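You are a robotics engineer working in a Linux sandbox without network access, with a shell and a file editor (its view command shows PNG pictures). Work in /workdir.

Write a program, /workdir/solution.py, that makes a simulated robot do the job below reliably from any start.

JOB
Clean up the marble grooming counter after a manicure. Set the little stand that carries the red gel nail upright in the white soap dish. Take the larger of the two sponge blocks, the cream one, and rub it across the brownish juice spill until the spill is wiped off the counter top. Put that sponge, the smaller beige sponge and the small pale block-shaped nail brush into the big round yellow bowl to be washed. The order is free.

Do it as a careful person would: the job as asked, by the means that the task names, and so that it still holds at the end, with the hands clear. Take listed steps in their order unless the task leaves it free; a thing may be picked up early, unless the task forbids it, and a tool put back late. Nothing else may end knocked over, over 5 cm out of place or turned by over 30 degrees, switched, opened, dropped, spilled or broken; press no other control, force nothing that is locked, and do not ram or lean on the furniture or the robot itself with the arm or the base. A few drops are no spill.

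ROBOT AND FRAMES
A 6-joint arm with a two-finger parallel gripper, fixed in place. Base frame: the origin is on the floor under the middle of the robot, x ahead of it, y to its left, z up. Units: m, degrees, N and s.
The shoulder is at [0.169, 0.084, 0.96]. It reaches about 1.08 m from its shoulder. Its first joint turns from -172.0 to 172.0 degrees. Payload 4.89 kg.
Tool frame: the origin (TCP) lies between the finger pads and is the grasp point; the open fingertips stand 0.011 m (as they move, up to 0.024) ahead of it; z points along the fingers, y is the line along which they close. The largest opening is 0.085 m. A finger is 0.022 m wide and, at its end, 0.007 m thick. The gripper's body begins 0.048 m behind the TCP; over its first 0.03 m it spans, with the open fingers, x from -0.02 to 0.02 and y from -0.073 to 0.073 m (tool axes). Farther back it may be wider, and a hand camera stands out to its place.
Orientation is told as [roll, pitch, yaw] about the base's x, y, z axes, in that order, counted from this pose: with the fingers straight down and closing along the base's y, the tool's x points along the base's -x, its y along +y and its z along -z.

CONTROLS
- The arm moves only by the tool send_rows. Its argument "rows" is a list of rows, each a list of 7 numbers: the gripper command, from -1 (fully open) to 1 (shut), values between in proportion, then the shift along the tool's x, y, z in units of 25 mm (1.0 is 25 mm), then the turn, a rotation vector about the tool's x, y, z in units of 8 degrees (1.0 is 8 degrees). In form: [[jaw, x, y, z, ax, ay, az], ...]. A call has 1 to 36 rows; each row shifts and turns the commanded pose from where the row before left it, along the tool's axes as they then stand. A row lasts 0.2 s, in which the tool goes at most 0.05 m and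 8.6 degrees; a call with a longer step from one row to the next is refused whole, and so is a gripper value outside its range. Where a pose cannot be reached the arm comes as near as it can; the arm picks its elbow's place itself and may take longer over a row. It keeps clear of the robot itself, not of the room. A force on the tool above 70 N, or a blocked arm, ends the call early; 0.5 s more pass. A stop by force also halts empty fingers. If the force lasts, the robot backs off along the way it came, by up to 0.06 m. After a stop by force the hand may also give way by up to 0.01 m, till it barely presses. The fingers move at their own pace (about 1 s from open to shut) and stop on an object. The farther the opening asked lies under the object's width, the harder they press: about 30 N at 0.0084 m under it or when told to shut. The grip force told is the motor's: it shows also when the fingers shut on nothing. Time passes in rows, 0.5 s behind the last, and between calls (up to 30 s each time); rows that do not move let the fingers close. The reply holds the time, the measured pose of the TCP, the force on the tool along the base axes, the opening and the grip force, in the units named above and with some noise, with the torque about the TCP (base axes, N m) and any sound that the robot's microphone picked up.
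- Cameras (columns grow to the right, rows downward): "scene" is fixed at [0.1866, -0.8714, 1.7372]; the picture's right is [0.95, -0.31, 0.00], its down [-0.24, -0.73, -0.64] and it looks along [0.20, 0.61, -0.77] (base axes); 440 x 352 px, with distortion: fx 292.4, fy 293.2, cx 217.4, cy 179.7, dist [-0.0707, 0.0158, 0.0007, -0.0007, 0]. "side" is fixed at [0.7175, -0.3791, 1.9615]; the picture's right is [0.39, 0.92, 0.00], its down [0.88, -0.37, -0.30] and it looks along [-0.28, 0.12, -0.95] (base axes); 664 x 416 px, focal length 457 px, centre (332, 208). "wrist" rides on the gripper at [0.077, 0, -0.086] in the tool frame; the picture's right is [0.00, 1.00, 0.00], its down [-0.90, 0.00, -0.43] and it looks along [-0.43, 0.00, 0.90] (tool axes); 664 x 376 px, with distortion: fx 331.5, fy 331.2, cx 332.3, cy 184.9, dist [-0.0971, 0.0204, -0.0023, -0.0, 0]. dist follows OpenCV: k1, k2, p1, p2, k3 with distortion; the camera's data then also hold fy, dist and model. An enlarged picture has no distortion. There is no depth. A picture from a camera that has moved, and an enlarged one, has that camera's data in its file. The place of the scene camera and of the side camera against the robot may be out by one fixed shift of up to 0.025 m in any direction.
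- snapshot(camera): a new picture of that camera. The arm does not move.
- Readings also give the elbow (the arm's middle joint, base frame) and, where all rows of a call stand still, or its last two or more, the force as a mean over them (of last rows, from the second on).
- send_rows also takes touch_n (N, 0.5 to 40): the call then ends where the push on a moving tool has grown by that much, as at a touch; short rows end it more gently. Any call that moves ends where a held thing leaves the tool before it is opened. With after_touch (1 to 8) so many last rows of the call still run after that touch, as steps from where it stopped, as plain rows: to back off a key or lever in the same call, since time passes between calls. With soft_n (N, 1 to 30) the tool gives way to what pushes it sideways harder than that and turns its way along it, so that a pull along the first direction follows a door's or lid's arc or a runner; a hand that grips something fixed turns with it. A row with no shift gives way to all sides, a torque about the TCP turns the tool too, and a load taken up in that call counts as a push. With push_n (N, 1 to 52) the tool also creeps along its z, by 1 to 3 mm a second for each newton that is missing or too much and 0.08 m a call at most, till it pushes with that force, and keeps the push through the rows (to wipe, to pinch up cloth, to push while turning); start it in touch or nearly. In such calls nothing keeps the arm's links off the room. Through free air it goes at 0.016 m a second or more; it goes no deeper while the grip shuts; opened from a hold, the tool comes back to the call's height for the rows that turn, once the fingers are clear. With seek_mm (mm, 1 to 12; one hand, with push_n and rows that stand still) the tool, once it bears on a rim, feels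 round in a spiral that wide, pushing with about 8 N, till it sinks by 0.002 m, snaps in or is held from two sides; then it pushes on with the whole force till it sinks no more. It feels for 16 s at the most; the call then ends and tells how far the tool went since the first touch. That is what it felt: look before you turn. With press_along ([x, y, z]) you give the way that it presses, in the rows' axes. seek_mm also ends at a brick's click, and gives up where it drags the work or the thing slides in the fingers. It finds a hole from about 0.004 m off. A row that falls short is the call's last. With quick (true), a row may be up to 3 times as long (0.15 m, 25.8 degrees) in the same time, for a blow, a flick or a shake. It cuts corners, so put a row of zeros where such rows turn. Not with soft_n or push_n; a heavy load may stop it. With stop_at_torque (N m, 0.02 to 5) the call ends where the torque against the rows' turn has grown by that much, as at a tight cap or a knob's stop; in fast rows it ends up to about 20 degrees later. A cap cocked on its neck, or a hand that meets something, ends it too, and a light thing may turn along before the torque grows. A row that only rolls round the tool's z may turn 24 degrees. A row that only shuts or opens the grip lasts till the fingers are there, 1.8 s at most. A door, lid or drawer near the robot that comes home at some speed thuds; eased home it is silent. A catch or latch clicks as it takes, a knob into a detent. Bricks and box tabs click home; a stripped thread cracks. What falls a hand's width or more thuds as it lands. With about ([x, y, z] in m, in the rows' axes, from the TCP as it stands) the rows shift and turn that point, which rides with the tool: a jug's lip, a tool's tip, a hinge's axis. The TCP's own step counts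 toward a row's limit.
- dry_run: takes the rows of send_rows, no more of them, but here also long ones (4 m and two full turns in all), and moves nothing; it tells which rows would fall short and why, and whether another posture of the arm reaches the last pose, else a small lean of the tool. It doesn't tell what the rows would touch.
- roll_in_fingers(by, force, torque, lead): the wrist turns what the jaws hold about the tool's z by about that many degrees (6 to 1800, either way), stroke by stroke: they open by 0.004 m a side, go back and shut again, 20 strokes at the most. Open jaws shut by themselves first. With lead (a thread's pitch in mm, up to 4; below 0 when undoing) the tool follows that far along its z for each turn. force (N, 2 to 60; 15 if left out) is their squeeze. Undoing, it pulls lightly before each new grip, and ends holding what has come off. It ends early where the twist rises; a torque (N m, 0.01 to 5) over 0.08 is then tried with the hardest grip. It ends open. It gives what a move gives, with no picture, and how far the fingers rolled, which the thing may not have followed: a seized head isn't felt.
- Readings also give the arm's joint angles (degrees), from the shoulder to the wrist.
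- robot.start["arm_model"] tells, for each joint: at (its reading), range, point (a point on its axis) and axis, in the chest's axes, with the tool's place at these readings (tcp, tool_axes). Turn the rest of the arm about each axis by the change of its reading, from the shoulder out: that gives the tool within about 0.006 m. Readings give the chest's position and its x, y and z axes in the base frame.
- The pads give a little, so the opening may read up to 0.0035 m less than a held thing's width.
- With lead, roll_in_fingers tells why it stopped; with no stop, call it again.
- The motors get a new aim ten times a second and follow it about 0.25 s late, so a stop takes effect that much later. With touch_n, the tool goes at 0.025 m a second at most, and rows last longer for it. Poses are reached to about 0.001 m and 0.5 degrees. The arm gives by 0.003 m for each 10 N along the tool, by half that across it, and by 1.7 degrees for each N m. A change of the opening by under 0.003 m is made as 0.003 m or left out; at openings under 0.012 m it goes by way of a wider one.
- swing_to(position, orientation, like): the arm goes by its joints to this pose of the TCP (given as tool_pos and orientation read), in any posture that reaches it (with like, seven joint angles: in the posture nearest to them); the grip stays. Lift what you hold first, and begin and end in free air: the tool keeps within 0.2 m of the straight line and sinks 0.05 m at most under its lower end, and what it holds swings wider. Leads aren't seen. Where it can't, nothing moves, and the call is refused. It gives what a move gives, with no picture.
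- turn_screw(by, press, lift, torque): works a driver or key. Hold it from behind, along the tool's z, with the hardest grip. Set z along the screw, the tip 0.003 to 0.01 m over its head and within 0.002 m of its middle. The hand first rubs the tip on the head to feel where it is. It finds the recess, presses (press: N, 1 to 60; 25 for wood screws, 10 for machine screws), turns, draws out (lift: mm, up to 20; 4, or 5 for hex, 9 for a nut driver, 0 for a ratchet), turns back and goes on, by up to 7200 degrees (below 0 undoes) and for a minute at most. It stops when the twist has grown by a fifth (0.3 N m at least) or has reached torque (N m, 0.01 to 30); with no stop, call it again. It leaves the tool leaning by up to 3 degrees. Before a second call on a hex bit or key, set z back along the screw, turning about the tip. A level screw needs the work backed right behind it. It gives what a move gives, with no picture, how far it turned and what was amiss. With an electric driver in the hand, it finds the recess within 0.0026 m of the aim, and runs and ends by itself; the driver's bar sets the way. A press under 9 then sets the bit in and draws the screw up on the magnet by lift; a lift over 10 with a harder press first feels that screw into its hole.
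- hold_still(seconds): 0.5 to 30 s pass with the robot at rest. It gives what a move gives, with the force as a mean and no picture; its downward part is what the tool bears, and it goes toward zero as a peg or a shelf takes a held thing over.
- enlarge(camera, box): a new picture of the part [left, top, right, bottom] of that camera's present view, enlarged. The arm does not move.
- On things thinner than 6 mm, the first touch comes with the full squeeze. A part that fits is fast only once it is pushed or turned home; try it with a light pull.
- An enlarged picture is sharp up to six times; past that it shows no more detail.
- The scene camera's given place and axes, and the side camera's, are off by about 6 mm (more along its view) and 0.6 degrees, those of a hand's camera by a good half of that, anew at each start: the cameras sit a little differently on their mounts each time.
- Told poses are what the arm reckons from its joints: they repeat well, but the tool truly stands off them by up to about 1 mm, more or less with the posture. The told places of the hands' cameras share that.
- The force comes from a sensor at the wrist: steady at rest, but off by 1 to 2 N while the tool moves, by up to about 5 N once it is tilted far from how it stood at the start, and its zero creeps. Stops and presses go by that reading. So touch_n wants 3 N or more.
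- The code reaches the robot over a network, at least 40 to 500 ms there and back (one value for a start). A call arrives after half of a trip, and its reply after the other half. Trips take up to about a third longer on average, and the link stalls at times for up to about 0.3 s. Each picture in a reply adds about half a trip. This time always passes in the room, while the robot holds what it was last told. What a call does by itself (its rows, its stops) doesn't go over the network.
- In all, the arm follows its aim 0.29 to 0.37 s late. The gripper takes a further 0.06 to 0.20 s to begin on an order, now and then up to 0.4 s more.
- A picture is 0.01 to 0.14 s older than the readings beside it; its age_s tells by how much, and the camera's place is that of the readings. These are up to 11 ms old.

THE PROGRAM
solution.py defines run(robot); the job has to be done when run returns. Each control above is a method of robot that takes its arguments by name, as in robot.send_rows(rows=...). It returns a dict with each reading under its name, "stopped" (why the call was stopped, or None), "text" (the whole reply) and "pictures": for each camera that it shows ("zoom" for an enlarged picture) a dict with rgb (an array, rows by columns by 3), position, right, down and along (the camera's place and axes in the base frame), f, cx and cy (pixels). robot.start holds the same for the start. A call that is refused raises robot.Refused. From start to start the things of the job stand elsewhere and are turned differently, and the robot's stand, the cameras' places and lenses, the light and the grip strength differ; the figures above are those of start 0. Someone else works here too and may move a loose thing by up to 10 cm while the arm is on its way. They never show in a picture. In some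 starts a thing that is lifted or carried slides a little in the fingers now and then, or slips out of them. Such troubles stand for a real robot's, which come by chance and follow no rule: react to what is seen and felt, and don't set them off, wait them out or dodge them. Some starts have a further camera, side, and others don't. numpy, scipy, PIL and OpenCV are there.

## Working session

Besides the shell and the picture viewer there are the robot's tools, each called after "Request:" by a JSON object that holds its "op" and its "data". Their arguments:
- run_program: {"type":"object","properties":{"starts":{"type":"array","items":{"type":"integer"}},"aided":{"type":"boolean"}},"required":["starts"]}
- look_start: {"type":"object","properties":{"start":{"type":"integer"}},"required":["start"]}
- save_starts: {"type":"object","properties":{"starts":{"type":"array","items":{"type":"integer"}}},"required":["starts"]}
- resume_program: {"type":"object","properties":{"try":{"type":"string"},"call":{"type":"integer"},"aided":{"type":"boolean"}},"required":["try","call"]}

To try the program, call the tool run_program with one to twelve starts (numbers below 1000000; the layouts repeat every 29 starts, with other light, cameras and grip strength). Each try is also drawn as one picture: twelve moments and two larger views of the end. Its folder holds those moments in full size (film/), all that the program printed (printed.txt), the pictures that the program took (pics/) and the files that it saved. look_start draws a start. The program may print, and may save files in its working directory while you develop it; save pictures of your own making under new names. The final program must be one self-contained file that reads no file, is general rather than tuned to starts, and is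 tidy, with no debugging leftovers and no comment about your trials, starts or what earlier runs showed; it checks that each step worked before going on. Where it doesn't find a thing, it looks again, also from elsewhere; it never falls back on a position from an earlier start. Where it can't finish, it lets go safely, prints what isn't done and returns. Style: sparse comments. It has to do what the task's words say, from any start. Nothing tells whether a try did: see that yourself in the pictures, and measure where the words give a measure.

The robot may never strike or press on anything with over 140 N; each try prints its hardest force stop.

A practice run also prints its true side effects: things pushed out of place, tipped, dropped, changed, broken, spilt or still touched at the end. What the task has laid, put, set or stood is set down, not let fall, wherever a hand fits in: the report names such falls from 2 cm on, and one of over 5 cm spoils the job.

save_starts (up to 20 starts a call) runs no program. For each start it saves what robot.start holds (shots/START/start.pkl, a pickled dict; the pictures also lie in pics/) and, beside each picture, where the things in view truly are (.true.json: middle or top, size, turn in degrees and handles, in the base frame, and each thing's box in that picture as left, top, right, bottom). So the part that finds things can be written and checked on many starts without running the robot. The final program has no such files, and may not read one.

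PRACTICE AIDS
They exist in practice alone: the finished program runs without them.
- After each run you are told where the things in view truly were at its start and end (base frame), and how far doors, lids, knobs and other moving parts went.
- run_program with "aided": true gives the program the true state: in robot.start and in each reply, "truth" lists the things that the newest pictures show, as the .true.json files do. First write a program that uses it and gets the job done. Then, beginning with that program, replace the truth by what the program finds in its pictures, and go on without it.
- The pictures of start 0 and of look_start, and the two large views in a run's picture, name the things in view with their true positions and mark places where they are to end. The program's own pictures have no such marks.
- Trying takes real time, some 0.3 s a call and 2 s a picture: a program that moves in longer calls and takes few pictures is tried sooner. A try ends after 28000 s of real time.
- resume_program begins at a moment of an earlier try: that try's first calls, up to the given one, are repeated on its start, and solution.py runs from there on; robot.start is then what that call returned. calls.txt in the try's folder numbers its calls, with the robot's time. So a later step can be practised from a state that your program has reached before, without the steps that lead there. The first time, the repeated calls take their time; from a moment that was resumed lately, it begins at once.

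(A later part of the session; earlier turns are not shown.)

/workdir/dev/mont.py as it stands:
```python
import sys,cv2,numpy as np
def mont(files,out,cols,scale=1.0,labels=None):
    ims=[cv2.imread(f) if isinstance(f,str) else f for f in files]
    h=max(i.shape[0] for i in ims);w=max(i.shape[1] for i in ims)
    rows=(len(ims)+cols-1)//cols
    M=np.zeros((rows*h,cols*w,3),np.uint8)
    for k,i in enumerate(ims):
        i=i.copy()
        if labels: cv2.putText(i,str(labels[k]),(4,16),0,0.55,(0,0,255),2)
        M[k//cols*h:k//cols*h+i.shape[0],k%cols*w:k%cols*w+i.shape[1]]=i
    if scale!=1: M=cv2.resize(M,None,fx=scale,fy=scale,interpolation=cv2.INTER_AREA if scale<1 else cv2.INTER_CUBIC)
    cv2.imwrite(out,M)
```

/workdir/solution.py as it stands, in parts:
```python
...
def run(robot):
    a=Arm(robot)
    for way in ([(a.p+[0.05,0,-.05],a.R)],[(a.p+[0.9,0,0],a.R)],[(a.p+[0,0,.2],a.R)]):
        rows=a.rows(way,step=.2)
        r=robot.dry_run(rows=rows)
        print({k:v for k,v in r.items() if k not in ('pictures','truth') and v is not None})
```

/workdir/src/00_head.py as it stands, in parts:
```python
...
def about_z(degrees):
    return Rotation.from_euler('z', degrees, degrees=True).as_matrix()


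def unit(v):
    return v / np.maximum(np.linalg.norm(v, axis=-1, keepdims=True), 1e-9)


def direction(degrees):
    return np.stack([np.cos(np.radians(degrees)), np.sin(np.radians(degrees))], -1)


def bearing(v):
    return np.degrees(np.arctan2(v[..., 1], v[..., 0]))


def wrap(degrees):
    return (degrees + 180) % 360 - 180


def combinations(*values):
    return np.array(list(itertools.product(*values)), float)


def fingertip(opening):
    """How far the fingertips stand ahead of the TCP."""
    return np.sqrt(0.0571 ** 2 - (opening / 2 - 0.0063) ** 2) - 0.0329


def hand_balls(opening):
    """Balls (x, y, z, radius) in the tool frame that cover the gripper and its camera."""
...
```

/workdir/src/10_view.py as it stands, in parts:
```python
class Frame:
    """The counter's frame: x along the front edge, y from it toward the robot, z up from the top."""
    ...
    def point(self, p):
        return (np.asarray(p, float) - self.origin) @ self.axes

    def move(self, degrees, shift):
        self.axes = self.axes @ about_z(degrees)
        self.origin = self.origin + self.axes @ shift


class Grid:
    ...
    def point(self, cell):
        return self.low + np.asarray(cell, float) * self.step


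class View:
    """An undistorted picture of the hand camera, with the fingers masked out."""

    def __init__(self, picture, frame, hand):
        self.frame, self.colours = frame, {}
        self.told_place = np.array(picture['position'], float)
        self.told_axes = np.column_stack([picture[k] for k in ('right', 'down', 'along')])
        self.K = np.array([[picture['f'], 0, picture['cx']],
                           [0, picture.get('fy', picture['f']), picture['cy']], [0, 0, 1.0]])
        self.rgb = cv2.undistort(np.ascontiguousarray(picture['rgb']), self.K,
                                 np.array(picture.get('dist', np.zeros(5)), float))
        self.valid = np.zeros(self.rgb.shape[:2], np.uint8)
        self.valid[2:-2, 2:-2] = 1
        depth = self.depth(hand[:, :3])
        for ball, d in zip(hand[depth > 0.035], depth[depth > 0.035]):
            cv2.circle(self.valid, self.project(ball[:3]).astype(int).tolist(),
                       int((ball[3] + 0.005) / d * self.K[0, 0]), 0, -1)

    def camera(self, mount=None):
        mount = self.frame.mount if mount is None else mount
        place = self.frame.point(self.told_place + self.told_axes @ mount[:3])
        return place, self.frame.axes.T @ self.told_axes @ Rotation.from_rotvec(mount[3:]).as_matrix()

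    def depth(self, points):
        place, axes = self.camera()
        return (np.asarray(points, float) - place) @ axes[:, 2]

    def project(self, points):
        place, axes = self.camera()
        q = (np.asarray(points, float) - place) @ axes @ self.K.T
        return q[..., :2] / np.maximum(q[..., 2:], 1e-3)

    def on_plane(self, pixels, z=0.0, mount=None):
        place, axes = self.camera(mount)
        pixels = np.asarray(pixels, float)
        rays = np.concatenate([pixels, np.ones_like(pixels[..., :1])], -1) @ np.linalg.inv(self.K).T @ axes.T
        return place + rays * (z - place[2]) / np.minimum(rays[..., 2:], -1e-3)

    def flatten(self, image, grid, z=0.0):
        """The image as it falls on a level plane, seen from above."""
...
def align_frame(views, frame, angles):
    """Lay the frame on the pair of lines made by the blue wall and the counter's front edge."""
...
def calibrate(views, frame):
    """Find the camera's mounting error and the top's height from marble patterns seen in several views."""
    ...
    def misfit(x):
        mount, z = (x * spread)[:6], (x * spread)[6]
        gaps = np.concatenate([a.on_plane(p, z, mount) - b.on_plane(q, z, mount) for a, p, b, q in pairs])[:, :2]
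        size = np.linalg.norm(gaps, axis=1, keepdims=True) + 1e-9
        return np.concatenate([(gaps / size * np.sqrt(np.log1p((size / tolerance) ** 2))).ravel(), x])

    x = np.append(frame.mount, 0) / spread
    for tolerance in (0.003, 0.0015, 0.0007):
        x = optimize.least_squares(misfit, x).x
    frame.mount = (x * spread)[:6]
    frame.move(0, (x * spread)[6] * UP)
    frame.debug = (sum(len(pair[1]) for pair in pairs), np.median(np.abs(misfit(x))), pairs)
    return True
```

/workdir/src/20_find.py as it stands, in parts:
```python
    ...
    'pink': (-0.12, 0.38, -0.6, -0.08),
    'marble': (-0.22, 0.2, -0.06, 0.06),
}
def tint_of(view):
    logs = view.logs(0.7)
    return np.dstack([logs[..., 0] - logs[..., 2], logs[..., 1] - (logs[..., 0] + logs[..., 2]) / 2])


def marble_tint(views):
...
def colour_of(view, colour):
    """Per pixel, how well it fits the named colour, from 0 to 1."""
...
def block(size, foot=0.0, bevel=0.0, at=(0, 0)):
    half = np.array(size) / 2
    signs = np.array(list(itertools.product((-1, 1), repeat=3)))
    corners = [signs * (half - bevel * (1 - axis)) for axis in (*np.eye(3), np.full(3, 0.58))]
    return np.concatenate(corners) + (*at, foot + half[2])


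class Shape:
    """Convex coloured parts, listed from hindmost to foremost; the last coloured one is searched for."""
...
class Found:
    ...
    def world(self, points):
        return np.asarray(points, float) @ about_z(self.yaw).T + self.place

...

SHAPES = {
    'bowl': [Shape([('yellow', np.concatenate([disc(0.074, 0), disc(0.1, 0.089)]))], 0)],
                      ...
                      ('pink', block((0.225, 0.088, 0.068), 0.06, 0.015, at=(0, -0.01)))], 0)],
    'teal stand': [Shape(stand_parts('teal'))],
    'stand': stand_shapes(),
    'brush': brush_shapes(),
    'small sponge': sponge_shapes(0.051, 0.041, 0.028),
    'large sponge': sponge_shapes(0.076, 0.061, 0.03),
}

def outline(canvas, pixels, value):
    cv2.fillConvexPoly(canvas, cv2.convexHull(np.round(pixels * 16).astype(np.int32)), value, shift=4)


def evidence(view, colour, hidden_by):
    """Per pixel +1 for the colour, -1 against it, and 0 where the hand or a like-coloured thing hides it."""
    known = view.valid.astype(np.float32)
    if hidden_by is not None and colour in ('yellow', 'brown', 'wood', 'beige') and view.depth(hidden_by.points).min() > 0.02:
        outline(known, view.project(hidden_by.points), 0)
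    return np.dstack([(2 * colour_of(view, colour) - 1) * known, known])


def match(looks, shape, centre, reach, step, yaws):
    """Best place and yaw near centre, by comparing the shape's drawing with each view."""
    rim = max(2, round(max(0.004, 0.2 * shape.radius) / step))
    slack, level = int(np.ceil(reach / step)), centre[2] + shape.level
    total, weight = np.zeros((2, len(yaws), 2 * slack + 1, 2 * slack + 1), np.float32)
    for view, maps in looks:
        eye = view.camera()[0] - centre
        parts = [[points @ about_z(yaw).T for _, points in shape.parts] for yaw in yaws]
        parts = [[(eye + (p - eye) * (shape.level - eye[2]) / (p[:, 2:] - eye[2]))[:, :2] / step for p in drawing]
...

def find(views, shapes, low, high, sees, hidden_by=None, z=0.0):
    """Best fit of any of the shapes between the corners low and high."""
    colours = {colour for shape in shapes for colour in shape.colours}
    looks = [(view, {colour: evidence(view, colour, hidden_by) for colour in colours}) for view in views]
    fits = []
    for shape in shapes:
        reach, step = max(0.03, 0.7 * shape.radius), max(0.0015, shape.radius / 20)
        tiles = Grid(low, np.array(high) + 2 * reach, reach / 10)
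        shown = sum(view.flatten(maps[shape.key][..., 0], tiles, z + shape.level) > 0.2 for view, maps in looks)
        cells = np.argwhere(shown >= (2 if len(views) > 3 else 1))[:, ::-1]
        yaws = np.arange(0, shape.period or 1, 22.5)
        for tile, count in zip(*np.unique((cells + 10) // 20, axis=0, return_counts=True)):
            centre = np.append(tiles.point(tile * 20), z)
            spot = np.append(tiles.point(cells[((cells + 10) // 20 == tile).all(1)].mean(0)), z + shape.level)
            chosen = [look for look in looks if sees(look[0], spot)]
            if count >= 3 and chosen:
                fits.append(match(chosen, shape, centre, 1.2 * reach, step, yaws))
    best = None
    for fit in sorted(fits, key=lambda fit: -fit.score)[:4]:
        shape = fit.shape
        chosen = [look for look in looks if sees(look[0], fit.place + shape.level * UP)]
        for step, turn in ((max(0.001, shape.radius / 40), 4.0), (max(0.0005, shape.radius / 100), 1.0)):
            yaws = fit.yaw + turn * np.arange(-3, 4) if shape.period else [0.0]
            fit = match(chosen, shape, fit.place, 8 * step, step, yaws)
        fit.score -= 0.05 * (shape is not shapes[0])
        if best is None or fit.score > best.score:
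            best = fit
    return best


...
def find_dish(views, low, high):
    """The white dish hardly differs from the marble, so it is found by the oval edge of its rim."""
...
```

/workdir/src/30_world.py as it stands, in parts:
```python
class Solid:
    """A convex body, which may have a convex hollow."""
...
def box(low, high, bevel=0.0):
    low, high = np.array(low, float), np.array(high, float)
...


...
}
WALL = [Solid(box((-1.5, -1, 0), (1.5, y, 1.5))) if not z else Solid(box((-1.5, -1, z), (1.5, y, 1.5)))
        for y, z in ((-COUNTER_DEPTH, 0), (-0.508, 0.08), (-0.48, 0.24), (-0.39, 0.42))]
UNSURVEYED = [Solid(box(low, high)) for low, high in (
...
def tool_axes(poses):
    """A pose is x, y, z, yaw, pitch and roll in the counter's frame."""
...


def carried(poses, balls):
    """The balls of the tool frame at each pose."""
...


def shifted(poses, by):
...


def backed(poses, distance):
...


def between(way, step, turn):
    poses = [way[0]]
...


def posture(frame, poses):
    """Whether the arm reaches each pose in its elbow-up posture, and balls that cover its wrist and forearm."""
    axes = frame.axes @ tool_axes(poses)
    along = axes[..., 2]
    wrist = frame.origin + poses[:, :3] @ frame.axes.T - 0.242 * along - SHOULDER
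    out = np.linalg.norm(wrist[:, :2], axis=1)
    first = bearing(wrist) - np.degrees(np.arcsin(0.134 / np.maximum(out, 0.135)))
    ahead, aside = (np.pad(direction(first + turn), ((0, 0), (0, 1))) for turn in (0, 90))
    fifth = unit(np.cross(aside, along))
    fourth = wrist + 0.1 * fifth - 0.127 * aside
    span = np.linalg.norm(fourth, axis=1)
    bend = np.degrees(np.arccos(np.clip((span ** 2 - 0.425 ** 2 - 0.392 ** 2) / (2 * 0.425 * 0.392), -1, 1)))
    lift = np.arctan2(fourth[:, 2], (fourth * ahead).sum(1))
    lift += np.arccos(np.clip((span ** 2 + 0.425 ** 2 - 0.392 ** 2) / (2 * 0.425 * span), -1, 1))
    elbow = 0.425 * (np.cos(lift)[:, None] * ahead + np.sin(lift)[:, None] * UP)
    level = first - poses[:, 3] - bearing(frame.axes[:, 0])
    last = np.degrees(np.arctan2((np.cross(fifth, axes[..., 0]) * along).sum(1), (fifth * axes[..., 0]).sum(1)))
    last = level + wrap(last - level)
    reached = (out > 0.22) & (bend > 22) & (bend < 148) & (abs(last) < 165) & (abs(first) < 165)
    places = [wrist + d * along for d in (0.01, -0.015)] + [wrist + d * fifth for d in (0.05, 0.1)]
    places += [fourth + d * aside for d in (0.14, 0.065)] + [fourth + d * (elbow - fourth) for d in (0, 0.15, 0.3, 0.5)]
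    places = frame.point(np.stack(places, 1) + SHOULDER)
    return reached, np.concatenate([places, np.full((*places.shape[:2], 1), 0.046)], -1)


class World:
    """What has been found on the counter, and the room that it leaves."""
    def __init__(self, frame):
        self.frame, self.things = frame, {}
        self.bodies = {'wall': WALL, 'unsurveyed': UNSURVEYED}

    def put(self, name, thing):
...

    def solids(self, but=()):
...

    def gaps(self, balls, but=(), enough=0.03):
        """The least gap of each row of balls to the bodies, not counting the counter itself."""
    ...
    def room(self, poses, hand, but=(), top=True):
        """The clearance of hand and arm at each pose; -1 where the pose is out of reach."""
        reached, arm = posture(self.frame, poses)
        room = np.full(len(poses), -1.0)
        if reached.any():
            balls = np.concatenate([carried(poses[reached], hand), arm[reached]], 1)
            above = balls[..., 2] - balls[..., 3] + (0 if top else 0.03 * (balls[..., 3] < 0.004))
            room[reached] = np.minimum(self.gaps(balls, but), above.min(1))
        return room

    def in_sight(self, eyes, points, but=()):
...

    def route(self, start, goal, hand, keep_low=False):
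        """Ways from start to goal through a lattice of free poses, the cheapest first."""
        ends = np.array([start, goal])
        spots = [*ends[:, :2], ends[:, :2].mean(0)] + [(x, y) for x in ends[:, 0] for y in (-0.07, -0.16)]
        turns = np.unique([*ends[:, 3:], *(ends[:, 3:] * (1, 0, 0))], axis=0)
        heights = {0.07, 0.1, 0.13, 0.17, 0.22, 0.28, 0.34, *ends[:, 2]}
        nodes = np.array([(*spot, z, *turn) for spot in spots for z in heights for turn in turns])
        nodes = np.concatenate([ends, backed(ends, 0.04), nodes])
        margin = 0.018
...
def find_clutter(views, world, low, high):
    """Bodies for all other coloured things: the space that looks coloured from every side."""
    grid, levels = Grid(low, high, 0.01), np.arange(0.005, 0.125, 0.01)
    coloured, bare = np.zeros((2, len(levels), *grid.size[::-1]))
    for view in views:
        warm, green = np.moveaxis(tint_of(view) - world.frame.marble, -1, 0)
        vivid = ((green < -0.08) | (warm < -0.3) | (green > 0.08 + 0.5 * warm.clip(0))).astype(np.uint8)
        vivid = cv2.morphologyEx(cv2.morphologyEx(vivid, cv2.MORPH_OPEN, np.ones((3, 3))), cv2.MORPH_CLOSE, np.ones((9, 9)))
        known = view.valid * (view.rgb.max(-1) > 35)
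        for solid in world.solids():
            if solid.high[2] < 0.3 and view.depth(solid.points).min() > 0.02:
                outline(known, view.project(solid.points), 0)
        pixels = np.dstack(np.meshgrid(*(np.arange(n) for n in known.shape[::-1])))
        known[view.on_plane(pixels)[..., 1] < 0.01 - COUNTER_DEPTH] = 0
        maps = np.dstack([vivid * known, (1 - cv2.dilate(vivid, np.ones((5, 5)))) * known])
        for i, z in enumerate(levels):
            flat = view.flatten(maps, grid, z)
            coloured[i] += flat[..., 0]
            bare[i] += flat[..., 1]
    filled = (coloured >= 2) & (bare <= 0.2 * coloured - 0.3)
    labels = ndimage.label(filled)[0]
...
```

View /workdir/dev/m1.png

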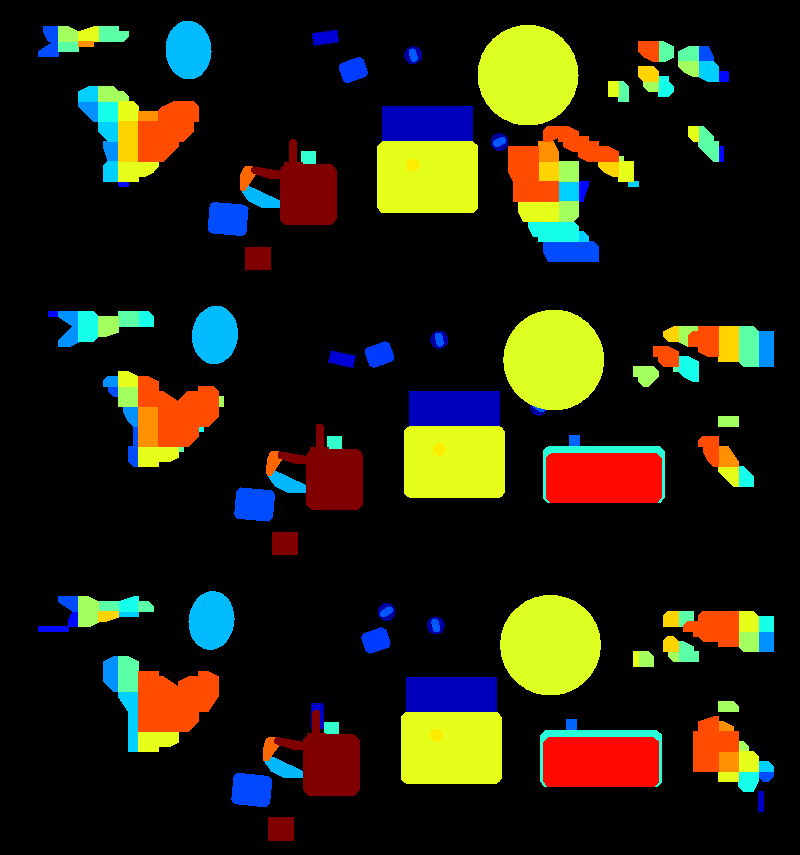

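View /workdir/dev/m2.png

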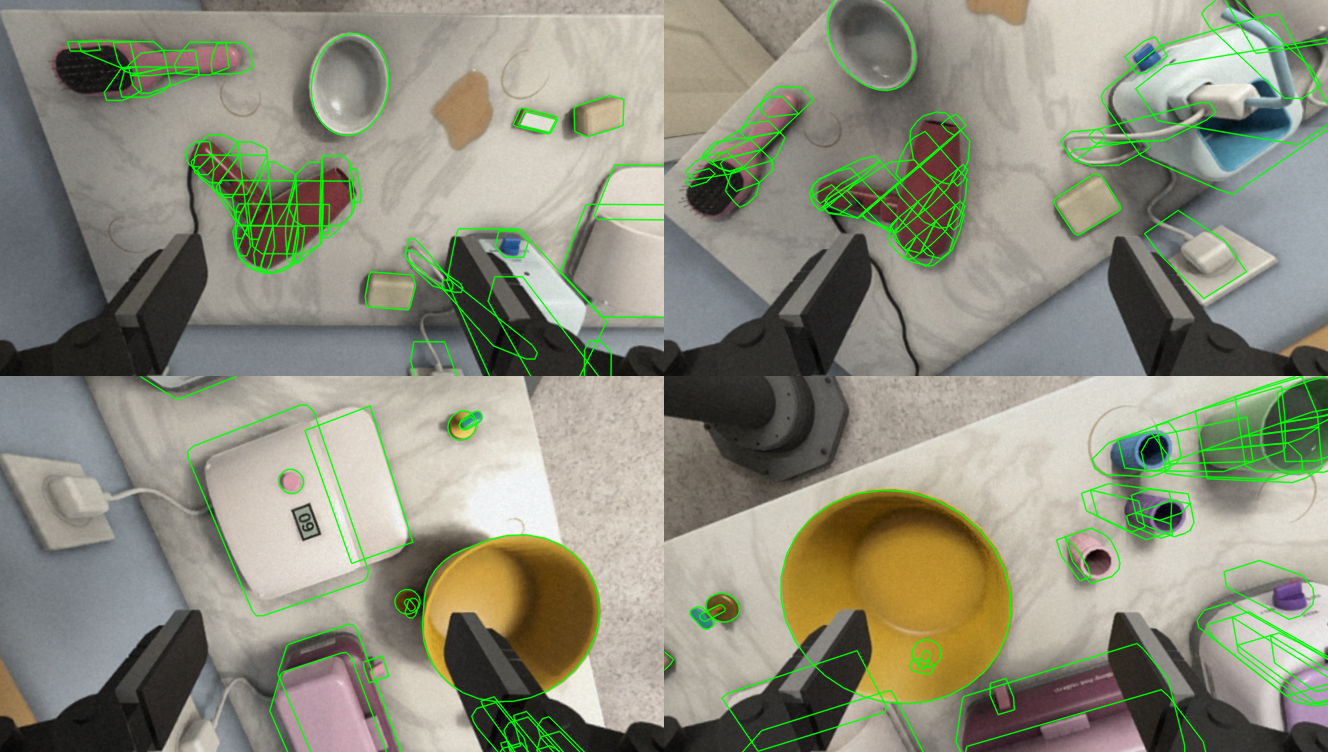

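```bash
cd /workdir && python - <<'E'
s=open('src/10_view.py').read()
s=s.replace("    frame.debug = (sum(len(pair[1]) for pair in pairs), np.median(np.abs(misfit(x))), pairs)\n","")
s=s.replace('''with the fingers masked out."""

    def __init__(self, picture, frame, hand):''','''with the fingers and their load masked out."""

    def __init__(self, picture, frame, hand):''')
s=s.replace('''int((ball[3] + 0.005) / d * self.K[0, 0]), 0, -1)
''','''int((ball[3] + 0.005) / d * self.K[0, 0]), 0, -1)
        if (hand[:, 3] == 0).any():
            self.blot(self.valid, hand[hand[:, 3] == 0, :3])
''')
s=s.replace('''    def on_plane(self''','''    def blot(self, mask, points):
        if self.depth(points).min() > 0.02:
            outline(mask, self.project(points), 0)

    def on_plane(self''')
s=s.replace('''class View:''','''def outline(canvas, pixels, value):
    cv2.fillConvexPoly(canvas, cv2.convexHull(np.round(pixels * 16).astype(np.int32)), value, shift=4)


class View:''')
open('src/10_view.py','w').write(s)

s=open('src/20_find.py').read()
a=s.index('def outline(canvas'); b=s.index('def match(')
s=s[:a]+'''def evidence(view, colour, others):
    """Per pixel +1 for the colour, -1 against it, and 0 where the hand or another thing is in the way."""
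    known = view.valid.astype(np.float32)
    for points in others:
        view.blot(known, points)
    return np.dstack([(2 * colour_of(view, colour) - 1) * known, known])


'''+s[b:]
s=s.replace("def find(views, shapes, low, high, sees, hidden_by=None, z=0.0):","def find(views, shapes, low, high, sees, others=lambda colour: (), z=0.0):")
s=s.replace("evidence(view, colour, hidden_by)","evidence(view, colour, others(colour))")
s=s.replace("    'marble': (","    'pale': (-0.3, 0.7, -0.1, 0.085),\n    'marble': (")
s=s.replace('''SHAPES = {''','''def pale_top(shape):
    """In the bowl the sides of a thing glow yellow, and only its top keeps its colour."""
    top = shape.points[shape.points[:, 2] > shape.points[:, 2].max() - 0.005]
    return Shape([(None, shape.points), ('pale', top)], shape.period)


SHAPES = {''')
s=s.replace("    signs = np.array(list(itertools.product((-1, 1), repeat=3)))\n","    signs = combinations(*[(-1, 1)] * 3)\n")
open('src/20_find.py','w').write(s)

s=open('src/30_world.py').read()
s=s.replace("(bend > 22)","(bend > 14)").replace("(balls[..., 3] < 0.004)","(balls[..., 3] < 0.0075)")
s=s.replace('''WALL = [Solid(box((-1.5, -1, 0), (1.5, y, 1.5))) if not z else Solid(box((-1.5, -1, z), (1.5, y, 1.5)))
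''','''WALL = [Solid(box((-1.5, -1, z), (1.5, y, 1.5)))
''')
s=s.replace('''        known = view.valid * (view.rgb.max(-1) > 35)
        for solid in world.solids():
            if solid.high[2] < 0.3 and view.depth(solid.points).min() > 0.02:
                outline(known, view.project(solid.points), 0)
''','''        known = world.uncovered(view) * (view.rgb.max(-1) > 35)
''')
s=s.replace('''    def route(self''','''    def uncovered(self, view):
        mask = view.valid.copy()
        for solid in self.solids():
            if solid.high[2] < 0.3:
                view.blot(mask, solid.points)
        return mask

    def ground(self, place, but):
        """The height of the low support, if any, that lies at this place."""
        column = np.array([(*place[:2], z, 0) for z in np.arange(0.0005, 0.013, 0.001)])
        return 0.001 * np.argmax(self.gaps(column[:, None], but) > 0)

    def route(self''')
s+='''

def find_stain(views, world, grid, warmth):
    """The cells of the top that look at least that much warmer than the marble, and those that were seen."""
    stained, seen = np.zeros((2, *grid.size[::-1]))
    for view in views:
        warm, green = np.moveaxis(tint_of(view) - world.frame.marble, -1, 0)
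        known = cv2.erode(world.uncovered(view), np.ones((7, 7))) * (view.rgb.min(-1) < 245)
        near = np.linalg.norm(grid.point(grid.cells) - view.camera()[0][:2], axis=-1) < 0.45
        stained += near * view.flatten(known * ((warm > warmth) & (abs(green - 0.03) < 0.07)), grid)
        seen += near * view.flatten(known, grid)
    return ndimage.binary_opening(stained > 0.55 * seen, np.ones((3, 3))), seen > 0
'''
open('src/30_world.py','w').write(s)
E
cat > src/40_arm.py <<'E'
class Mishap(Exception):
    """A step went wrong in a way that a new look and a new attempt may mend."""


class Arm:
    def __init__(self, robot, world):
        self.robot, self.world, self.frame, self.state = robot, world, world.frame, robot.start
        self.opening = FULL_OPENING
        self.load = None

    @property
    def pose(self):
        turn = Rotation.from_matrix(self.frame.axes.T) * Rotation.from_euler('xyz', self.state['orientation'], degrees=True)
        yaw, pitch, roll = turn.as_euler('ZYX', degrees=True)
        joints = self.state['joint angles']
        level = joints[0] - joints[-1] - bearing(self.frame.axes[:, 0])
        return np.array([*self.frame.point(self.state['tool_pos']), level + wrap(yaw - level), pitch, roll])

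    @property
    def width(self):
        return float(np.clip(self.state['gripper_width'], 0, FULL_OPENING))

    @property
    def hand(self):
        balls = hand_balls(self.width)
        return balls if self.load is None else np.concatenate([balls, self.load.balls])

    def holds(self):
        return self.width > 0.006 and self.state['grasp_force'] > 1.2

    def rows(self, way, step, turn):
        jaw, rows = 1 - 2 * self.opening / FULL_OPENING, []
        for leg in zip([self.pose, *way], way):
            poses = between(np.array(leg), step, turn)
            axes = tool_axes(poses)
            shifts = np.einsum('ni,nij->nj', np.diff(poses[:, :3], axis=0), axes[:-1])
            turns = Rotation.from_matrix(axes[:-1].swapaxes(1, 2) @ axes[1:]).as_rotvec(degrees=True)
            rows += [[jaw, *shift, *turn] for shift, turn in zip((shifts / 0.025).tolist(), (turns / 8).tolist())]
            rows.append([jaw] + [0.0] * 6)
        return rows

    def reaches(self, way):
        rows = [row for row in self.rows(way, 0.12, 30) if any(row[1:])]
        return not rows or 'fall short' not in self.robot.dry_run(rows=rows[:36])['text']

    def follow(self, way, step=0.03, **options):
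        """Go through the poses. Returns whether a touch, if one was asked for, ended the move."""
        rows = self.rows(way, step, 8)
        for first in range(0, len(rows), 36):
            self.state = self.robot.send_rows(rows=rows[first:first + 36], **options)
            stopped = self.state['stopped']
            log('stop', stopped) if stopped else None  # DEV
            if self.load is not None and not self.holds():
                raise Mishap('it slipped out of the fingers')
            if stopped and 'touch_n' in options:
                return True
            if stopped:
                raise Mishap('the arm was stopped')
        return False

    def travel(self, goal):
        for way in itertools.islice(self.world.route(self.pose, goal, self.hand, self.load is not None), 3):
            if self.reaches(way[1:]):
                self.follow(way[1:])
                return True
        return False

    def grip(self, opening):
        self.opening = float(np.clip(opening, 0, FULL_OPENING))
        self.state = self.robot.send_rows(rows=[[1 - 2 * self.opening / FULL_OPENING] + [0.0] * 6])

    def withdraw(self, distance=0.07):
        """Leave by the freest of the short straight ways back and up."""
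        pose = self.pose
        ends = [backed(pose, distance), shifted(pose, distance * UP), shifted(pose, distance * np.array([0, 0.3, 0.9]))]
        rooms = [self.world.room(np.linspace(pose, end, 12)[1:], self.hand, top=False) for end in ends]
        self.follow([ends[np.argmax([room.min() + room.mean() for room in rooms])]], 0.012)
E
cat > src/45_eyes.py <<'E'
FIXTURES = ('bowl', 'flosser', 'lamp', 'heater', 'teal stand')
WASHED = ('brush', 'small sponge', 'large sponge')
LIKELY, SURE = 0.35, 0.5


class Eyes:
    def __init__(self, robot, arm):
        self.robot, self.arm, self.world, self.frame = robot, arm, arm.world, arm.frame
        self.low, self.high = np.array([-0.55, -0.5]), np.array([0.9, 0.0])
        self.surveyed = []

    def snapshot(self):
        picture = self.robot.snapshot(camera='wrist')['pictures']['wrist']
        keep(picture, self.arm, self.frame)  # DEV
        return View(picture, self.frame, carried(self.arm.pose, self.arm.hand))

    def sees(self, view, points, but=()):
        col, row = np.moveaxis(view.project(points).round(), -1, 0)
        shown = view.valid[row.clip(0, view.valid.shape[0] - 1).astype(int), col.clip(0, view.valid.shape[1] - 1).astype(int)]
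        eye = view.camera()[0]
        return (shown > 0) & (np.linalg.norm((points - eye)[..., :2], axis=-1) < 0.5) & self.world.in_sight(eye, points, but)

    def look_at(self, target, distance, earlier=(), but=()):
        """Take a picture of the target from a free place, if possible from another side than the earlier ones."""
        here = self.arm.pose
        slant = np.radians(17 if self.arm.load is None else 6)
        options = combinations(here[3] + np.arange(-320, 321, 20), (-30, -15, 0, 15, 30), (-20, 0, 20), (1, 1.25, 1.6))
        poses = np.pad(options[:, :3], ((0, 0), (3, 0)))
        axes = tool_axes(poses)
        rays = axes @ (-np.sin(slant), 0, np.cos(slant))
        eyes = target - rays * distance * options[:, 3:]
        poses[:, :3] = eyes - axes @ HAND_CAMERA
        cost = np.linalg.norm(poses[:, :3] - here[:3], axis=1) + 0.0015 * abs(poses - here)[:, 3:].sum(1)
        cost += 0.002 * abs(options[:, 1:3]).sum(1) + 0.8 * options[:, 3] + 3 * (0.85 + rays[:, 2]).clip(0)
        for view in earlier:
            if self.sees(view, target, but):
                cost += 0.8 * (1 - np.linalg.norm(rays - unit(target - view.camera()[0]), axis=1) / 0.45).clip(0) / len(earlier) ** 0.5
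        order = np.flatnonzero(posture(self.frame, poses)[0])
        order = order[self.world.in_sight(eyes[order], target, but)]
        around = target + np.pad(0.015 * direction(np.arange(0, 360, 90)), ((0, 0), (0, 1)))
        cost[order] += 0.3 * (~self.world.in_sight(eyes[order, None], around, but)).sum(1)
        order = order[np.argsort(cost[order])][:300]
        for i in order[self.world.room(poses[order], self.arm.hand) > 0.022][:8]:
            if self.arm.travel(poses[i]):
                return self.snapshot()
        return None

    def survey(self):
        """Set the frame from the first pictures, then map the counter from well above it."""
        start = self.robot.start['pictures']
        first = [View(start['wrist'], self.frame, carried(self.arm.pose, self.arm.hand)),
                 View(start['scene'], self.frame, np.zeros((0, 4)))]
        align_frame(first, self.frame, np.arange(0, 360, 1.0))
        views = self.surveyed = first[:1]
        for x, y in ((0, -0.3), (-0.12, -0.33), (-0.28, -0.18), (-0.05, -0.15), (0.15, -0.3), (0.3, -0.18),
                     (0.45, -0.32), (0.65, -0.25), (0.5, -0.15)):
            views += filter(None, [self.look_at(np.array([x, y, 0]), 0.44, views)])
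        for _ in range(2):
            align_frame(views, self.frame, np.arange(-3, 3.1, 0.2))
            calibrate(views, self.frame)
        self.frame.marble = marble_tint(views)
        log('frame', bearing(self.frame.axes[:, 0]), self.frame.origin, self.frame.mount, len(views))  # DEV
        for name in (*FIXTURES, 'dish', 'large sponge', 'small sponge', 'stand', 'brush'):
            thing = self.recognise(name, views, self.low, self.high, variants=1)
            if thing.score < LIKELY and name in FIXTURES:
                thing = self.search(name, views=views, looks=6)
            if thing and thing.score >= LIKELY:
                self.world.put(name, thing)
        if not {'flosser', 'lamp'} <= self.world.things.keys():
            return False
        del self.world.bodies['unsurveyed']
        self.world.bodies['clutter'] = find_clutter(views, self.world, self.low, self.high)
        return True

    def recognise(self, name, views, low, high, variants=3):
        """The best fit of the named thing between two corners."""
        things = self.world.things
        low, high = np.maximum(low[:2], self.low), np.minimum(high[:2], self.high)
        if name == 'dish':
            return logged(name, find_dish(views, low, high))  # DEV
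        shapes = SHAPES[name][:variants]
        loose = [things[other].points for other in (*WASHED, 'stand', 'teal stand') if other in things and other != name]
        bowl = [things['bowl'].points] if 'bowl' in things and name != 'bowl' else []

        def sees(view, point):
            return self.sees(view, point, [name, 'clutter', *WASHED])

        def others(colour):
            return loose + bowl * (colour not in ('red', 'pale'))

        best = find(views, shapes, low, high, sees, others)
        if name in FIXTURES:
            return logged(name, best)  # DEV
        ground = self.world.ground(best.place, (*WASHED, 'stand', 'teal stand', 'clutter'))
        if ground and best.score > LIKELY / 2:
            best = find(views, shapes, best.place - 0.02, best.place + 0.02, sees, others, ground)
        if name in WASHED and bowl and (abs(things['bowl'].place[:2] - (low + high) / 2) < (high - low) / 2 + 0.05).all():
            middle = things['bowl'].place
            for z in [BOWL_FLOOR] + [things[other].points[:, 2].max() for other in WASHED if other != name and self.in_bowl(other)]:
                fit = find(views, [pale_top(shape) for shape in shapes], middle - 0.05, middle + 0.05, sees, others, z)
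                if fit.score > best.score and np.linalg.norm((fit.place - middle)[:2]) < 0.065:
                    best = fit
        return logged(name, best)  # DEV

    def in_bowl(self, name):
        things = self.world.things
        return name in things and 'bowl' in things and things[name].place[2] >= BOWL_FLOOR and \
            np.linalg.norm((things[name].place - things['bowl'].place)[:2]) < 0.065

    def inspect(self, name, guess):
        """Confirm a thing near the guess by two close pictures that agree."""
        views = []
        for _ in range(4):
            view = self.look_at(guess.middle, 0.2 + 1.5 * guess.shape.radius, views, [name])
            if view is None:
                return None
            views = [*views[-1:], view]
            window = guess.place - 0.12, guess.place + 0.12
            if len(views) == 2 and (thing := self.recognise(name, views, *window)).score >= SURE:
                return thing
            if (thing := self.recognise(name, [view], *window)).score >= LIKELY:
                guess = thing
            elif len(views) == 2:
                return None
        return None

    def search(self, name, near=None, views=(), looks=16):
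        """Look over the counter, first near the given place and wherever the pictures so far don't reach."""
        grid, views = Grid(self.low, self.high, 0.02), list(views)
        cells = np.pad(grid.point(grid.cells), ((0, 0), (0, 0), (0, 1)), constant_values=0.025)
        but = (name, 'unsurveyed')
        wanted = 1.0 * (self.world.gaps(np.pad(cells, ((0, 0), (0, 0), (0, 1)))[..., None, :], but) > 0.008)
        if near is not None:
            wanted *= 0.01 + np.exp(-np.linalg.norm(cells - near, axis=-1) / 0.1)
        for view in views:
            wanted[self.sees(view, cells, but)] *= 0.15
        for _ in range(looks):
            target = cells.reshape(-1, 3)[np.argmax(wanted * ndimage.uniform_filter(wanted, 7, mode='constant') ** 0.5)]
            view = self.look_at(target, 0.33, views, but)
            wanted[np.linalg.norm(cells - target, axis=-1) < 0.05] *= 0.3
            if view is not None:
                views.append(view)
                wanted[self.sees(view, cells, but)] *= 0.15
                guess = self.recognise(name, [view], self.low, self.high)
                if guess.score >= LIKELY and (thing := self.inspect(name, guess)):
                    return thing
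        return None

    def locate(self, name):
        """Find a thing afresh and enter it in the world."""
        guess = self.world.things.get(name)
        if guess is None:
            thing = self.search(name, views=self.surveyed)
        else:
            thing = self.inspect(name, guess) or self.search(name, guess.place)
        if thing is not None:
            self.world.put(name, thing)
        return thing
E
cat > src/48_plan.py <<'E'
class Grasp:
    """A way to hold a thing: the tool's pose, the openings, and the thing's points in the tool frame."""

    def __init__(self, thing, pose, width, opening, low):
        self.thing, self.pose, self.width, self.opening, self.low = thing, pose, width, opening, low
        points = thing.shape.points
        points = np.concatenate([points, points * (0, 1, 1), points * (1, 0, 1)])
        points = points[np.unique(np.round(points / 0.005), axis=0, return_index=True)[1]]
        self.balls = np.pad((thing.world(points) - pose[:3]) @ tool_axes(pose), ((0, 0), (0, 1)))
        self.middle = (thing.middle - pose[:3]) @ tool_axes(pose)

    def poses_over(self, spots, turns):
        """Poses that put the thing's middle over the spots, with its lowest point at their height."""
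        poses = np.pad(turns, ((0, 0), (3, 0)))
        axes = tool_axes(poses)
        poses[:, :2] = spots[:, :2] - (axes @ self.middle)[:, :2]
        poses[:, 2] = spots[:, 2] - (axes[:, 2] @ self.balls[:, :3].T).min(1)
        return poses

    def thing_at(self, pose):
        turn = pose[3] - self.pose[3]
        middle = pose[:3] + tool_axes(pose) @ self.middle
        place = middle + about_z(turn) @ (self.thing.place - self.thing.middle)
        return Found(self.thing.shape, place, self.thing.yaw + turn, 0.0)


def grips_of(name, thing):
    """Yields the turn from the thing's yaw, the span, the gripped width, the band of heights gripped,
    the height of the pads' lowest corner, and a cost."""
    length, width, height = np.ptp(thing.shape.points, axis=0)
    if name == 'stand':
        for turn in (-30, -15, 0, 15, 30):
            yield turn, 0.0132 + 0.0128 * abs(direction(turn)[1]), 0.0132, (0.028, 0.032), 0.011, 0.012 * abs(turn)
        for turn in range(0, 180, 15):
            yield turn, 0.034, 0.034, (0, 0.005), 0.001, 0.8
        return
    low = 0.001 if name == 'brush' else max(0.009, height - 0.035)
    band = (0, 0.007 if name == 'brush' and thing.shape is SHAPES[name][0] else height)
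    yield 0, width, width, band, low, 0.0
    yield 90, length, length, band, low, 0.3 + (length > 0.07)


def grasps_of(name, thing, world):
    """Free grasps of the thing, the best first."""
    pad = combinations(np.linspace(-0.011, 0.011, 23), [0], np.linspace(-0.036, 0, 37))
    rolls = (0, -8, 8) if 'sponge' in name else (0,)
    ranked = []
    for turn, span, width, band, low, cost in grips_of(name, thing):
        poses = []
        for pitch, roll in combinations(range(-50, 51, 10), rolls):
            axes = tool_axes([0, 0, 0, 0, pitch, roll])
            points = (pad + fingertip(width) * UP) @ axes.T
            lift = low + abs(axes[2, 1]) * width / 2 - points[:, 2].min()
            gripped = points[(points[:, 2] + lift >= band[0]) & (points[:, 2] + lift <= band[1])].mean(0)
            for yaw in thing.yaw + turn + np.arange(-540, 361, 180):
                poses.append([*(thing.middle - about_z(yaw) @ gripped)[:2], thing.place[2] + lift, yaw, pitch, roll])
        poses = np.array(poses)
        for slack, extra in ((0.011, 0), (0.005, 0.25)):
            opening = min(span + 2 * slack, FULL_OPENING)
            rooms = np.minimum(*(world.room(poses, hand_balls(w), [name], top=False) for w in (opening, width)))
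            costs = cost + extra + abs(poses[:, 4:]) @ (0.012, 0.04) + 70 * (0.014 - rooms).clip(0)
            ranked += [(c, room, pose, width, opening, low) for c, room, pose in zip(costs, rooms, poses) if room > 0]
    for _, room, *grasp in sorted(ranked, key=lambda item: item[0]):
        grasp = Grasp(thing, *grasp)
        line = np.linspace(grasp.pose, backed(grasp.pose, HOVER), 12)
        hand = np.concatenate([hand_balls(grasp.opening), grasp.balls])
        rooms = world.room(line, hand_balls(grasp.opening), [name], top=False)
        if rooms.min() >= min(room, 0.008) - 0.002 and world.room(line[-1:], hand, [name])[0] > 0.008:
            log('grasp', name, grasp.pose, 'w', grasp.width, grasp.opening, 'room', room, _)  # DEV
            yield grasp


def overlap(points, things):
    """Per row of points, the share that lies over one of the things, and the top of the highest such thing."""
    share, top = np.zeros((2, len(points)))
    for thing in things:
        local = (points - thing.middle) @ about_z(thing.yaw)
        over = (abs(local[..., :2]) < np.ptp(thing.shape.points, axis=0)[:2] / 2 + 0.002).all(-1).mean(1)
        share, top = share + over, np.maximum(top, (over > 0) * thing.points[:, 2].max())
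    return share, top


def places_for(name, grasp, world, contents, yaw_now):
    """Poses that set the held thing down in its vessel, each with a hover above it, the best first."""
    vessel = world.things[VESSEL[name]]
    if name == 'stand':
        offsets, eased = combinations((-0.008, 0, 0.008), [0]), (0, 8)
    else:
        offsets = np.concatenate([r * direction(np.arange(0, 360, 20 if r else 360)) for r in (0, 0.01, 0.018, 0.026, 0.033, 0.04)])
        eased = (0, 15, 30)
    pitch, roll = grasp.pose[4:]
    pitches = {np.sign(pitch) * max(abs(pitch) - by, 0) for by in eased}
    options = combinations(range(len(offsets)), vessel.yaw + np.arange(-360, 360, 15), pitches)
    offsets = offsets[options[:, 0].astype(int)]
    spots = vessel.world(np.column_stack([offsets, np.full(len(offsets), FLOOR[VESSEL[name]])]))
    poses = grasp.poses_over(spots, np.column_stack([options[:, 1:], np.zeros(len(options))]))
    points = carried(poses, grasp.balls)[..., :3]
    cost = 0.02 * abs(poses[:, 4] - pitch) + 0.0007 * abs(poses[:, 3] - yaw_now)
    if name == 'stand':
        cost += 20 * abs(offsets[:, 0])
    else:
        share, top = overlap(points, contents)
        poses[:, 2] += (top - BOWL_FLOOR).clip(0)
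        cost += 4 * share + 25 * top
        if name != 'large sponge':  # keep one side of the floor free for it
            side = unit(np.mean([thing.middle for thing in contents], 0) - vessel.place * (1, 1, 0))[:2] if contents else (0, 1)
            cost -= 25 * ((points - vessel.place)[..., :2] @ unit(np.array(side, float))).min(1)
        cost[np.linalg.norm((points - vessel.place)[..., :2], axis=-1).max(1) > 0.063] = np.inf
    order = np.flatnonzero(np.isfinite(cost) & posture(world.frame, poses)[0])
    order = order[np.argsort(cost[order])]
    opened = hand_balls(min(grasp.width + 0.009, FULL_OPENING))
    rise = vessel.points[:, 2].max() + 0.024 - FLOOR[VESSEL[name]]
    for batch in np.array_split(order, len(order) // 200 + 1):
        for pose in poses[batch[world.room(poses[batch], opened, [name, *WASHED], top=False) > 0.005]]:
            hover = shifted(pose, rise * UP)
            if world.room(np.linspace(pose, hover, 10), opened, [name, *WASHED], top=False).min() > 0.004 and \
                    world.room(hover[None], np.concatenate([opened, grasp.balls]), [name])[0] > 0.008:
                yield pose, hover


def strokes_over(stain, grasp, world, hand, yaw_now):
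    """Ways that rub the held sponge to and fro over all of the stain, the best first."""
    half = np.ptp(grasp.balls[:, :2], axis=0) / 2
    ranked = []
    for yaw, beyond in combinations(yaw_now + np.arange(-180, 181, 15), (0.03, 0.02, 0.01)):
        local = stain @ about_z(yaw)[:2, :2]
        low, high = local.min(0), local.max(0)
        inset = np.minimum(half - beyond * np.array([0.6, 1]), (high - low) / 2 - (0, 0.012))
        low, high = low + inset, high - inset
        lanes = np.linspace(low[0], high[0], int(np.ceil((high[0] - low[0]) / (0.6 * half[0]))) + 1)
        spots = np.array([(x, y, 0) for x in lanes for y in (low[1], high[1], low[1])]) @ about_z(yaw).T
        way = grasp.poses_over(spots, np.tile([yaw, grasp.pose[4], 0], (len(spots), 1)))
        poses = between(way, 0.02, 8)
        room = world.room(np.concatenate([poses, shifted(way[[0, -1]], np.tile(0.05 * UP, (2, 1)))]), hand, top=False).min()
        if room > 0.003:
            ranked.append((70 * max(0.015 - room, 0) - 40 * beyond + 0.002 * abs(yaw - yaw_now), way))
    return [way for _, way in sorted(ranked, key=lambda item: item[0])]
E
cat > src/50_job.py <<'E'
class Job:
    def __init__(self, robot):
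        self.world = World(Frame())
        self.arm = Arm(robot, self.world)
        self.eyes = Eyes(robot, self.arm)
        self.done = dict.fromkeys(('brush', 'small sponge', 'stand', 'spill', 'large sponge'), False)
        self.spill = None

    def contents(self, but):
        return [self.world.things[name] for name in WASHED if name != but and self.eyes.in_bowl(name)]

    def at_goal(self, name):
        if name in WASHED:
            return self.eyes.in_bowl(name) and (name != 'large sponge' or self.done['spill'])
        stand, dish = self.world.things[name], self.world.things['dish']
        offset = (stand.place - dish.place) @ about_z(dish.yaw)
        return stand.shape is SHAPES[name][0] and np.hypot(offset[0] / 0.025, offset[1] / 0.016) < 1

    def moved(self, name, tolerance):
        """Look from where the hand is whether a thing still lies as known; if not, enter its new place."""
        known, view = self.world.things[name], self.eyes.snapshot()
        if not self.eyes.sees(view, known.points, [name]).mean() > 0.4:
            return False
        thing = self.eyes.recognise(name, [view], known.place - 0.12, known.place + 0.12)
        if thing.score < LIKELY:
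            return True
        turn = abs(wrap((thing.yaw - known.yaw) * 2)) / 2 if thing.shape.period else 0
        log('moved?', name, thing.place - known.place, turn)  # DEV
        if np.linalg.norm((thing.middle - known.middle)[:2]) < tolerance and turn < 20:
            return False
        self.world.put(name, thing)
        return True

    def pick(self, name):
        arm, thing = self.arm, self.world.things[name]
        for grasp in itertools.islice(grasps_of(name, thing, self.world), 25):
            hover = backed(grasp.pose, HOVER)
            if next(places_for(name, grasp, self.world, self.contents(name), grasp.pose[3]), None):
                arm.grip(grasp.opening)
                if arm.travel(hover) and arm.reaches([grasp.pose]):
                    break
        else:
            raise Mishap('no free grasp')
        if self.moved(name, 0.004):
            raise Mishap('it lies elsewhere')
        feel = grasp.low < 0.003
        arm.follow([backed(grasp.pose, 0.04)], 0.012)
        touched = arm.follow([backed(grasp.pose, -0.004 * feel)], 0.003, touch_n=4)
        log('down', name, touched, arm.pose - grasp.pose)  # DEV
        if arm.pose[2] > grasp.pose[2] + 0.004:
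            raise Mishap('the fingers met something')
        if touched:
            arm.follow([shifted(arm.pose, (0.0015 + fingertip(grasp.width) - fingertip(grasp.opening)) * UP)])
        arm.grip(0.6 * grasp.width if 'sponge' in name else 0)
        log('grip', arm.width, arm.state['grasp_force'])  # DEV
        if not arm.holds() or 'sponge' not in name and not -0.004 < arm.width - grasp.width < 0.007:
            arm.grip(grasp.opening)
            raise Mishap('the grip missed')
        arm.load = Grasp(thing, arm.pose, grasp.width, grasp.opening, grasp.low)
        del self.world.bodies[name]
        arm.follow([shifted(arm.pose, 0.003 * UP), hover], 0.012)

    def place(self, name):
        arm, vessel = self.arm, VESSEL[name]
        for _ in range(4):
            for pose, hover in itertools.islice(places_for(name, arm.load, self.world, self.contents(name), arm.pose[3]), 8):
                if arm.travel(hover) and arm.reaches([pose]):
                    break
            else:
                raise Mishap('no free place')
            if self.moved(vessel, 0.006):
                self.eyes.locate(vessel)
                continue
            touched = arm.follow([shifted(pose, -(arm.load.low + 0.02) * UP)], 0.003, touch_n=3.5)
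            log('set', name, touched, pose, arm.pose - pose)  # DEV
            if touched and arm.pose[2] < pose[2] + (0.012 if name == 'stand' else 0.025):
                self.let_go(name)
                return
            arm.follow([hover], 0.012)
            self.eyes.locate(vessel)
        raise Mishap('it could not be set down')

    def let_go(self, name):
        arm, load = self.arm, self.arm.load
        arm.load = None
        arm.grip(load.width + 0.009)
        arm.withdraw(0.09)
        self.world.put(name, load.thing_at(self.release))

    def find_spill(self):
        grid = Grid(self.eyes.low, self.eyes.high, 0.002)
        views = list(self.eyes.surveyed)
        labels, count = ndimage.label(find_stain(views, self.world, grid, 0.25)[0])
        sizes = np.bincount(labels.ravel())[1:]
        return grid.point(grid.cells[labels == sizes.argmax() + 1])

    def wipe(self):
        arm = self.arm
        stain = self.spill
        grid = Grid(stain.min(0) - 0.04, stain.max(0) + 0.04, 0.0015)
        middle = np.append(stain.mean(0), 0)
        for _ in range(5):
            for way in strokes_over(stain, arm.load, self.world, arm.hand, arm.pose[3])[:6]:
                if arm.travel(shifted(way[0], 0.04 * UP)):
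                    break
            else:
                raise Mishap('no room to wipe')
            touched = arm.follow([shifted(way[0], -0.012 * UP)], 0.003, touch_n=3.5)
            log('wipe', touched, way[0], arm.pose - way[0], len(way))  # DEV
            for pose in way[1:]:
                arm.follow([np.array([*pose[:2], arm.pose[2], *pose[3:]])], 0.015, push_n=6)
                log('  ', arm.pose[2], arm.state['contact_force'], arm.state['grasp_force'])  # DEV
            arm.follow([shifted(arm.pose, 0.05 * UP)], 0.015)
            views = []
            for _ in range(2):
                views += filter(None, [self.eyes.look_at(middle, 0.27, views)])
            left, seen = find_stain(views, self.world, grid, 0.09)
            log('left', left.sum(), seen.mean())  # DEV
            if left.sum() < 10:
                self.done['spill'] = True
                return
            stain = grid.point(grid.cells[left])

    def clear_away(self, name):
        for _ in range(8):
            try:
                if VESSEL[name] not in self.world.things and not self.eyes.locate(VESSEL[name]):
                    return
                if not self.eyes.locate(name):
                    return
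                self.done[name] = self.at_goal(name)
                if self.done[name]:
                    return
                self.pick(name)
                if name == 'large sponge' and not self.done['spill']:
                    self.wipe()
                self.place(name)
            except Mishap as mishap:
                log('MISHAP', name, mishap, self.arm.pose, self.arm.width, self.arm.state['grasp_force'])  # DEV
                if self.arm.load is not None:
                    self.world.things[name] = self.arm.load.thing_at(self.arm.pose)
                    self.world.things[name].place[2] = 0
                    self.arm.load = None
                self.arm.withdraw(0.04)

    def work(self):
        if not self.eyes.survey():
            return
        self.spill = self.find_spill()
        log('spill', self.spill.min(0), self.spill.max(0))  # DEV
        for name in ('brush', 'small sponge', 'stand', 'large sponge'):
            self.clear_away(name)


def run(robot):
    job = Job(robot)
    ROBOT.append(job)  # DEV
    try:
        job.work()
    finally:  # DEV
        pickle.dump(KEPT, open('kept.pkl', 'wb'))  # DEV
    print(job.done)
E
python - <<'E'
s=open('/workdir/src/50_job.py').read()
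s=s.replace('''        arm, load = self.arm, self.arm.load
        arm.load = None
        arm.grip(load.width + 0.009)
        arm.withdraw(0.09)
        self.world.put(name, load.thing_at(self.release))
''','''        arm, load = self.arm, self.arm.load
        thing, arm.load = load.thing_at(arm.pose), None
        arm.grip(load.width + 0.009)
        arm.withdraw(0.09)
        self.world.put(name, thing)
''')
open('/workdir/src/50_job.py','w').write(s)
s=open('/workdir/src/45_eyes.py').read()
s=s.replace("LIKELY, SURE = 0.35, 0.5\n","VESSEL = {'stand': 'dish', **dict.fromkeys(WASHED, 'bowl')}\nFLOOR = {'bowl': 0.004, 'dish': 0.005}\nBOWL_FLOOR = 0.004\nHOVER = 0.07\nLIKELY, SURE = 0.35, 0.5\n")
open('/workdir/src/45_eyes.py','w').write(s)
s=open('/workdir/src/20_find.py').read()
s=s.replace("    best = None\n    for fit in sorted","    best = Found(shapes[0], np.zeros(3), 0, -1)\n    for fit in sorted").replace("if best is None or fit.score > best.score:","if fit.score > best.score:")
s=s.replace("tiles = Grid(low, np.array(high) + 2 * reach, reach / 10)","tiles = Grid(low, high, reach / 10)")
open('/workdir/src/20_find.py','w').write(s)
E
cat > dev/devhead.py <<'E'
import pickle, time, copy
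np.set_printoptions(precision=4, suppress=True, linewidth=160)
ROBOT, KEPT, LOG = [], [], open('log.txt', 'w')
def log(*a):
    t = ROBOT[0].arm.state['t'] if ROBOT else 0
    print('%5.0f' % t, *[('%.4g' % x) if isinstance(x, float) else x for x in a], file=LOG, flush=True)
def logged(name, f):
    sh = SHAPES.get(name, [])
    log('  see', len(KEPT) - 1, name, sh.index(f.shape) if f.shape in sh else 'p', '%.2f' % f.score, f.place.round(3), int(f.yaw))
    return f
def keep(picture, arm, frame):
    KEPT.append(dict(picture=picture, pose=arm.pose, hand=arm.hand, state={k: v for k, v in arm.state.items() if k != 'pictures'},
                     frame=dict(frame.__dict__), things={k: (f.place, f.yaw) for k, f in arm.world.things.items()}))
    log('pic', len(KEPT) - 1, arm.pose.round(2))
E
cat > dev/build.py <<'E'
import glob,re,sys
parts=[open(f).read().strip('\n') for f in sorted(glob.glob('src/*.py'))]
if 'final' in sys.argv:
    out=[]
    for l in '\n\n\n'.join(parts).split('\n'):
        if l.endswith('# DEV'):
            m=re.match(r'(\s*)return logged\(name, (.*)\)  # DEV',l)
            if m: out.append(f'{m[1]}return {m[2]}')
        else: out.append(l)
    open('solution.py','w').write('\n'.join(out)+'\n')
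else:
    parts.insert(1,open('dev/devhead.py').read())
    open('solution.py','w').write('\n\n\n'.join(parts)+'\n')
E
python dev/build.py && python -c "import ast;ast.parse(open('solution.py').read())" && sed -i "s#^for f in sorted(glob.glob('src/\*.py')).*#&\nlog=lambda *a:None; logged=lambda n,f:f; keep=lambda *a:None#" dev/load.py && wc -l solution.py
```

```text
1267 solution.py
```

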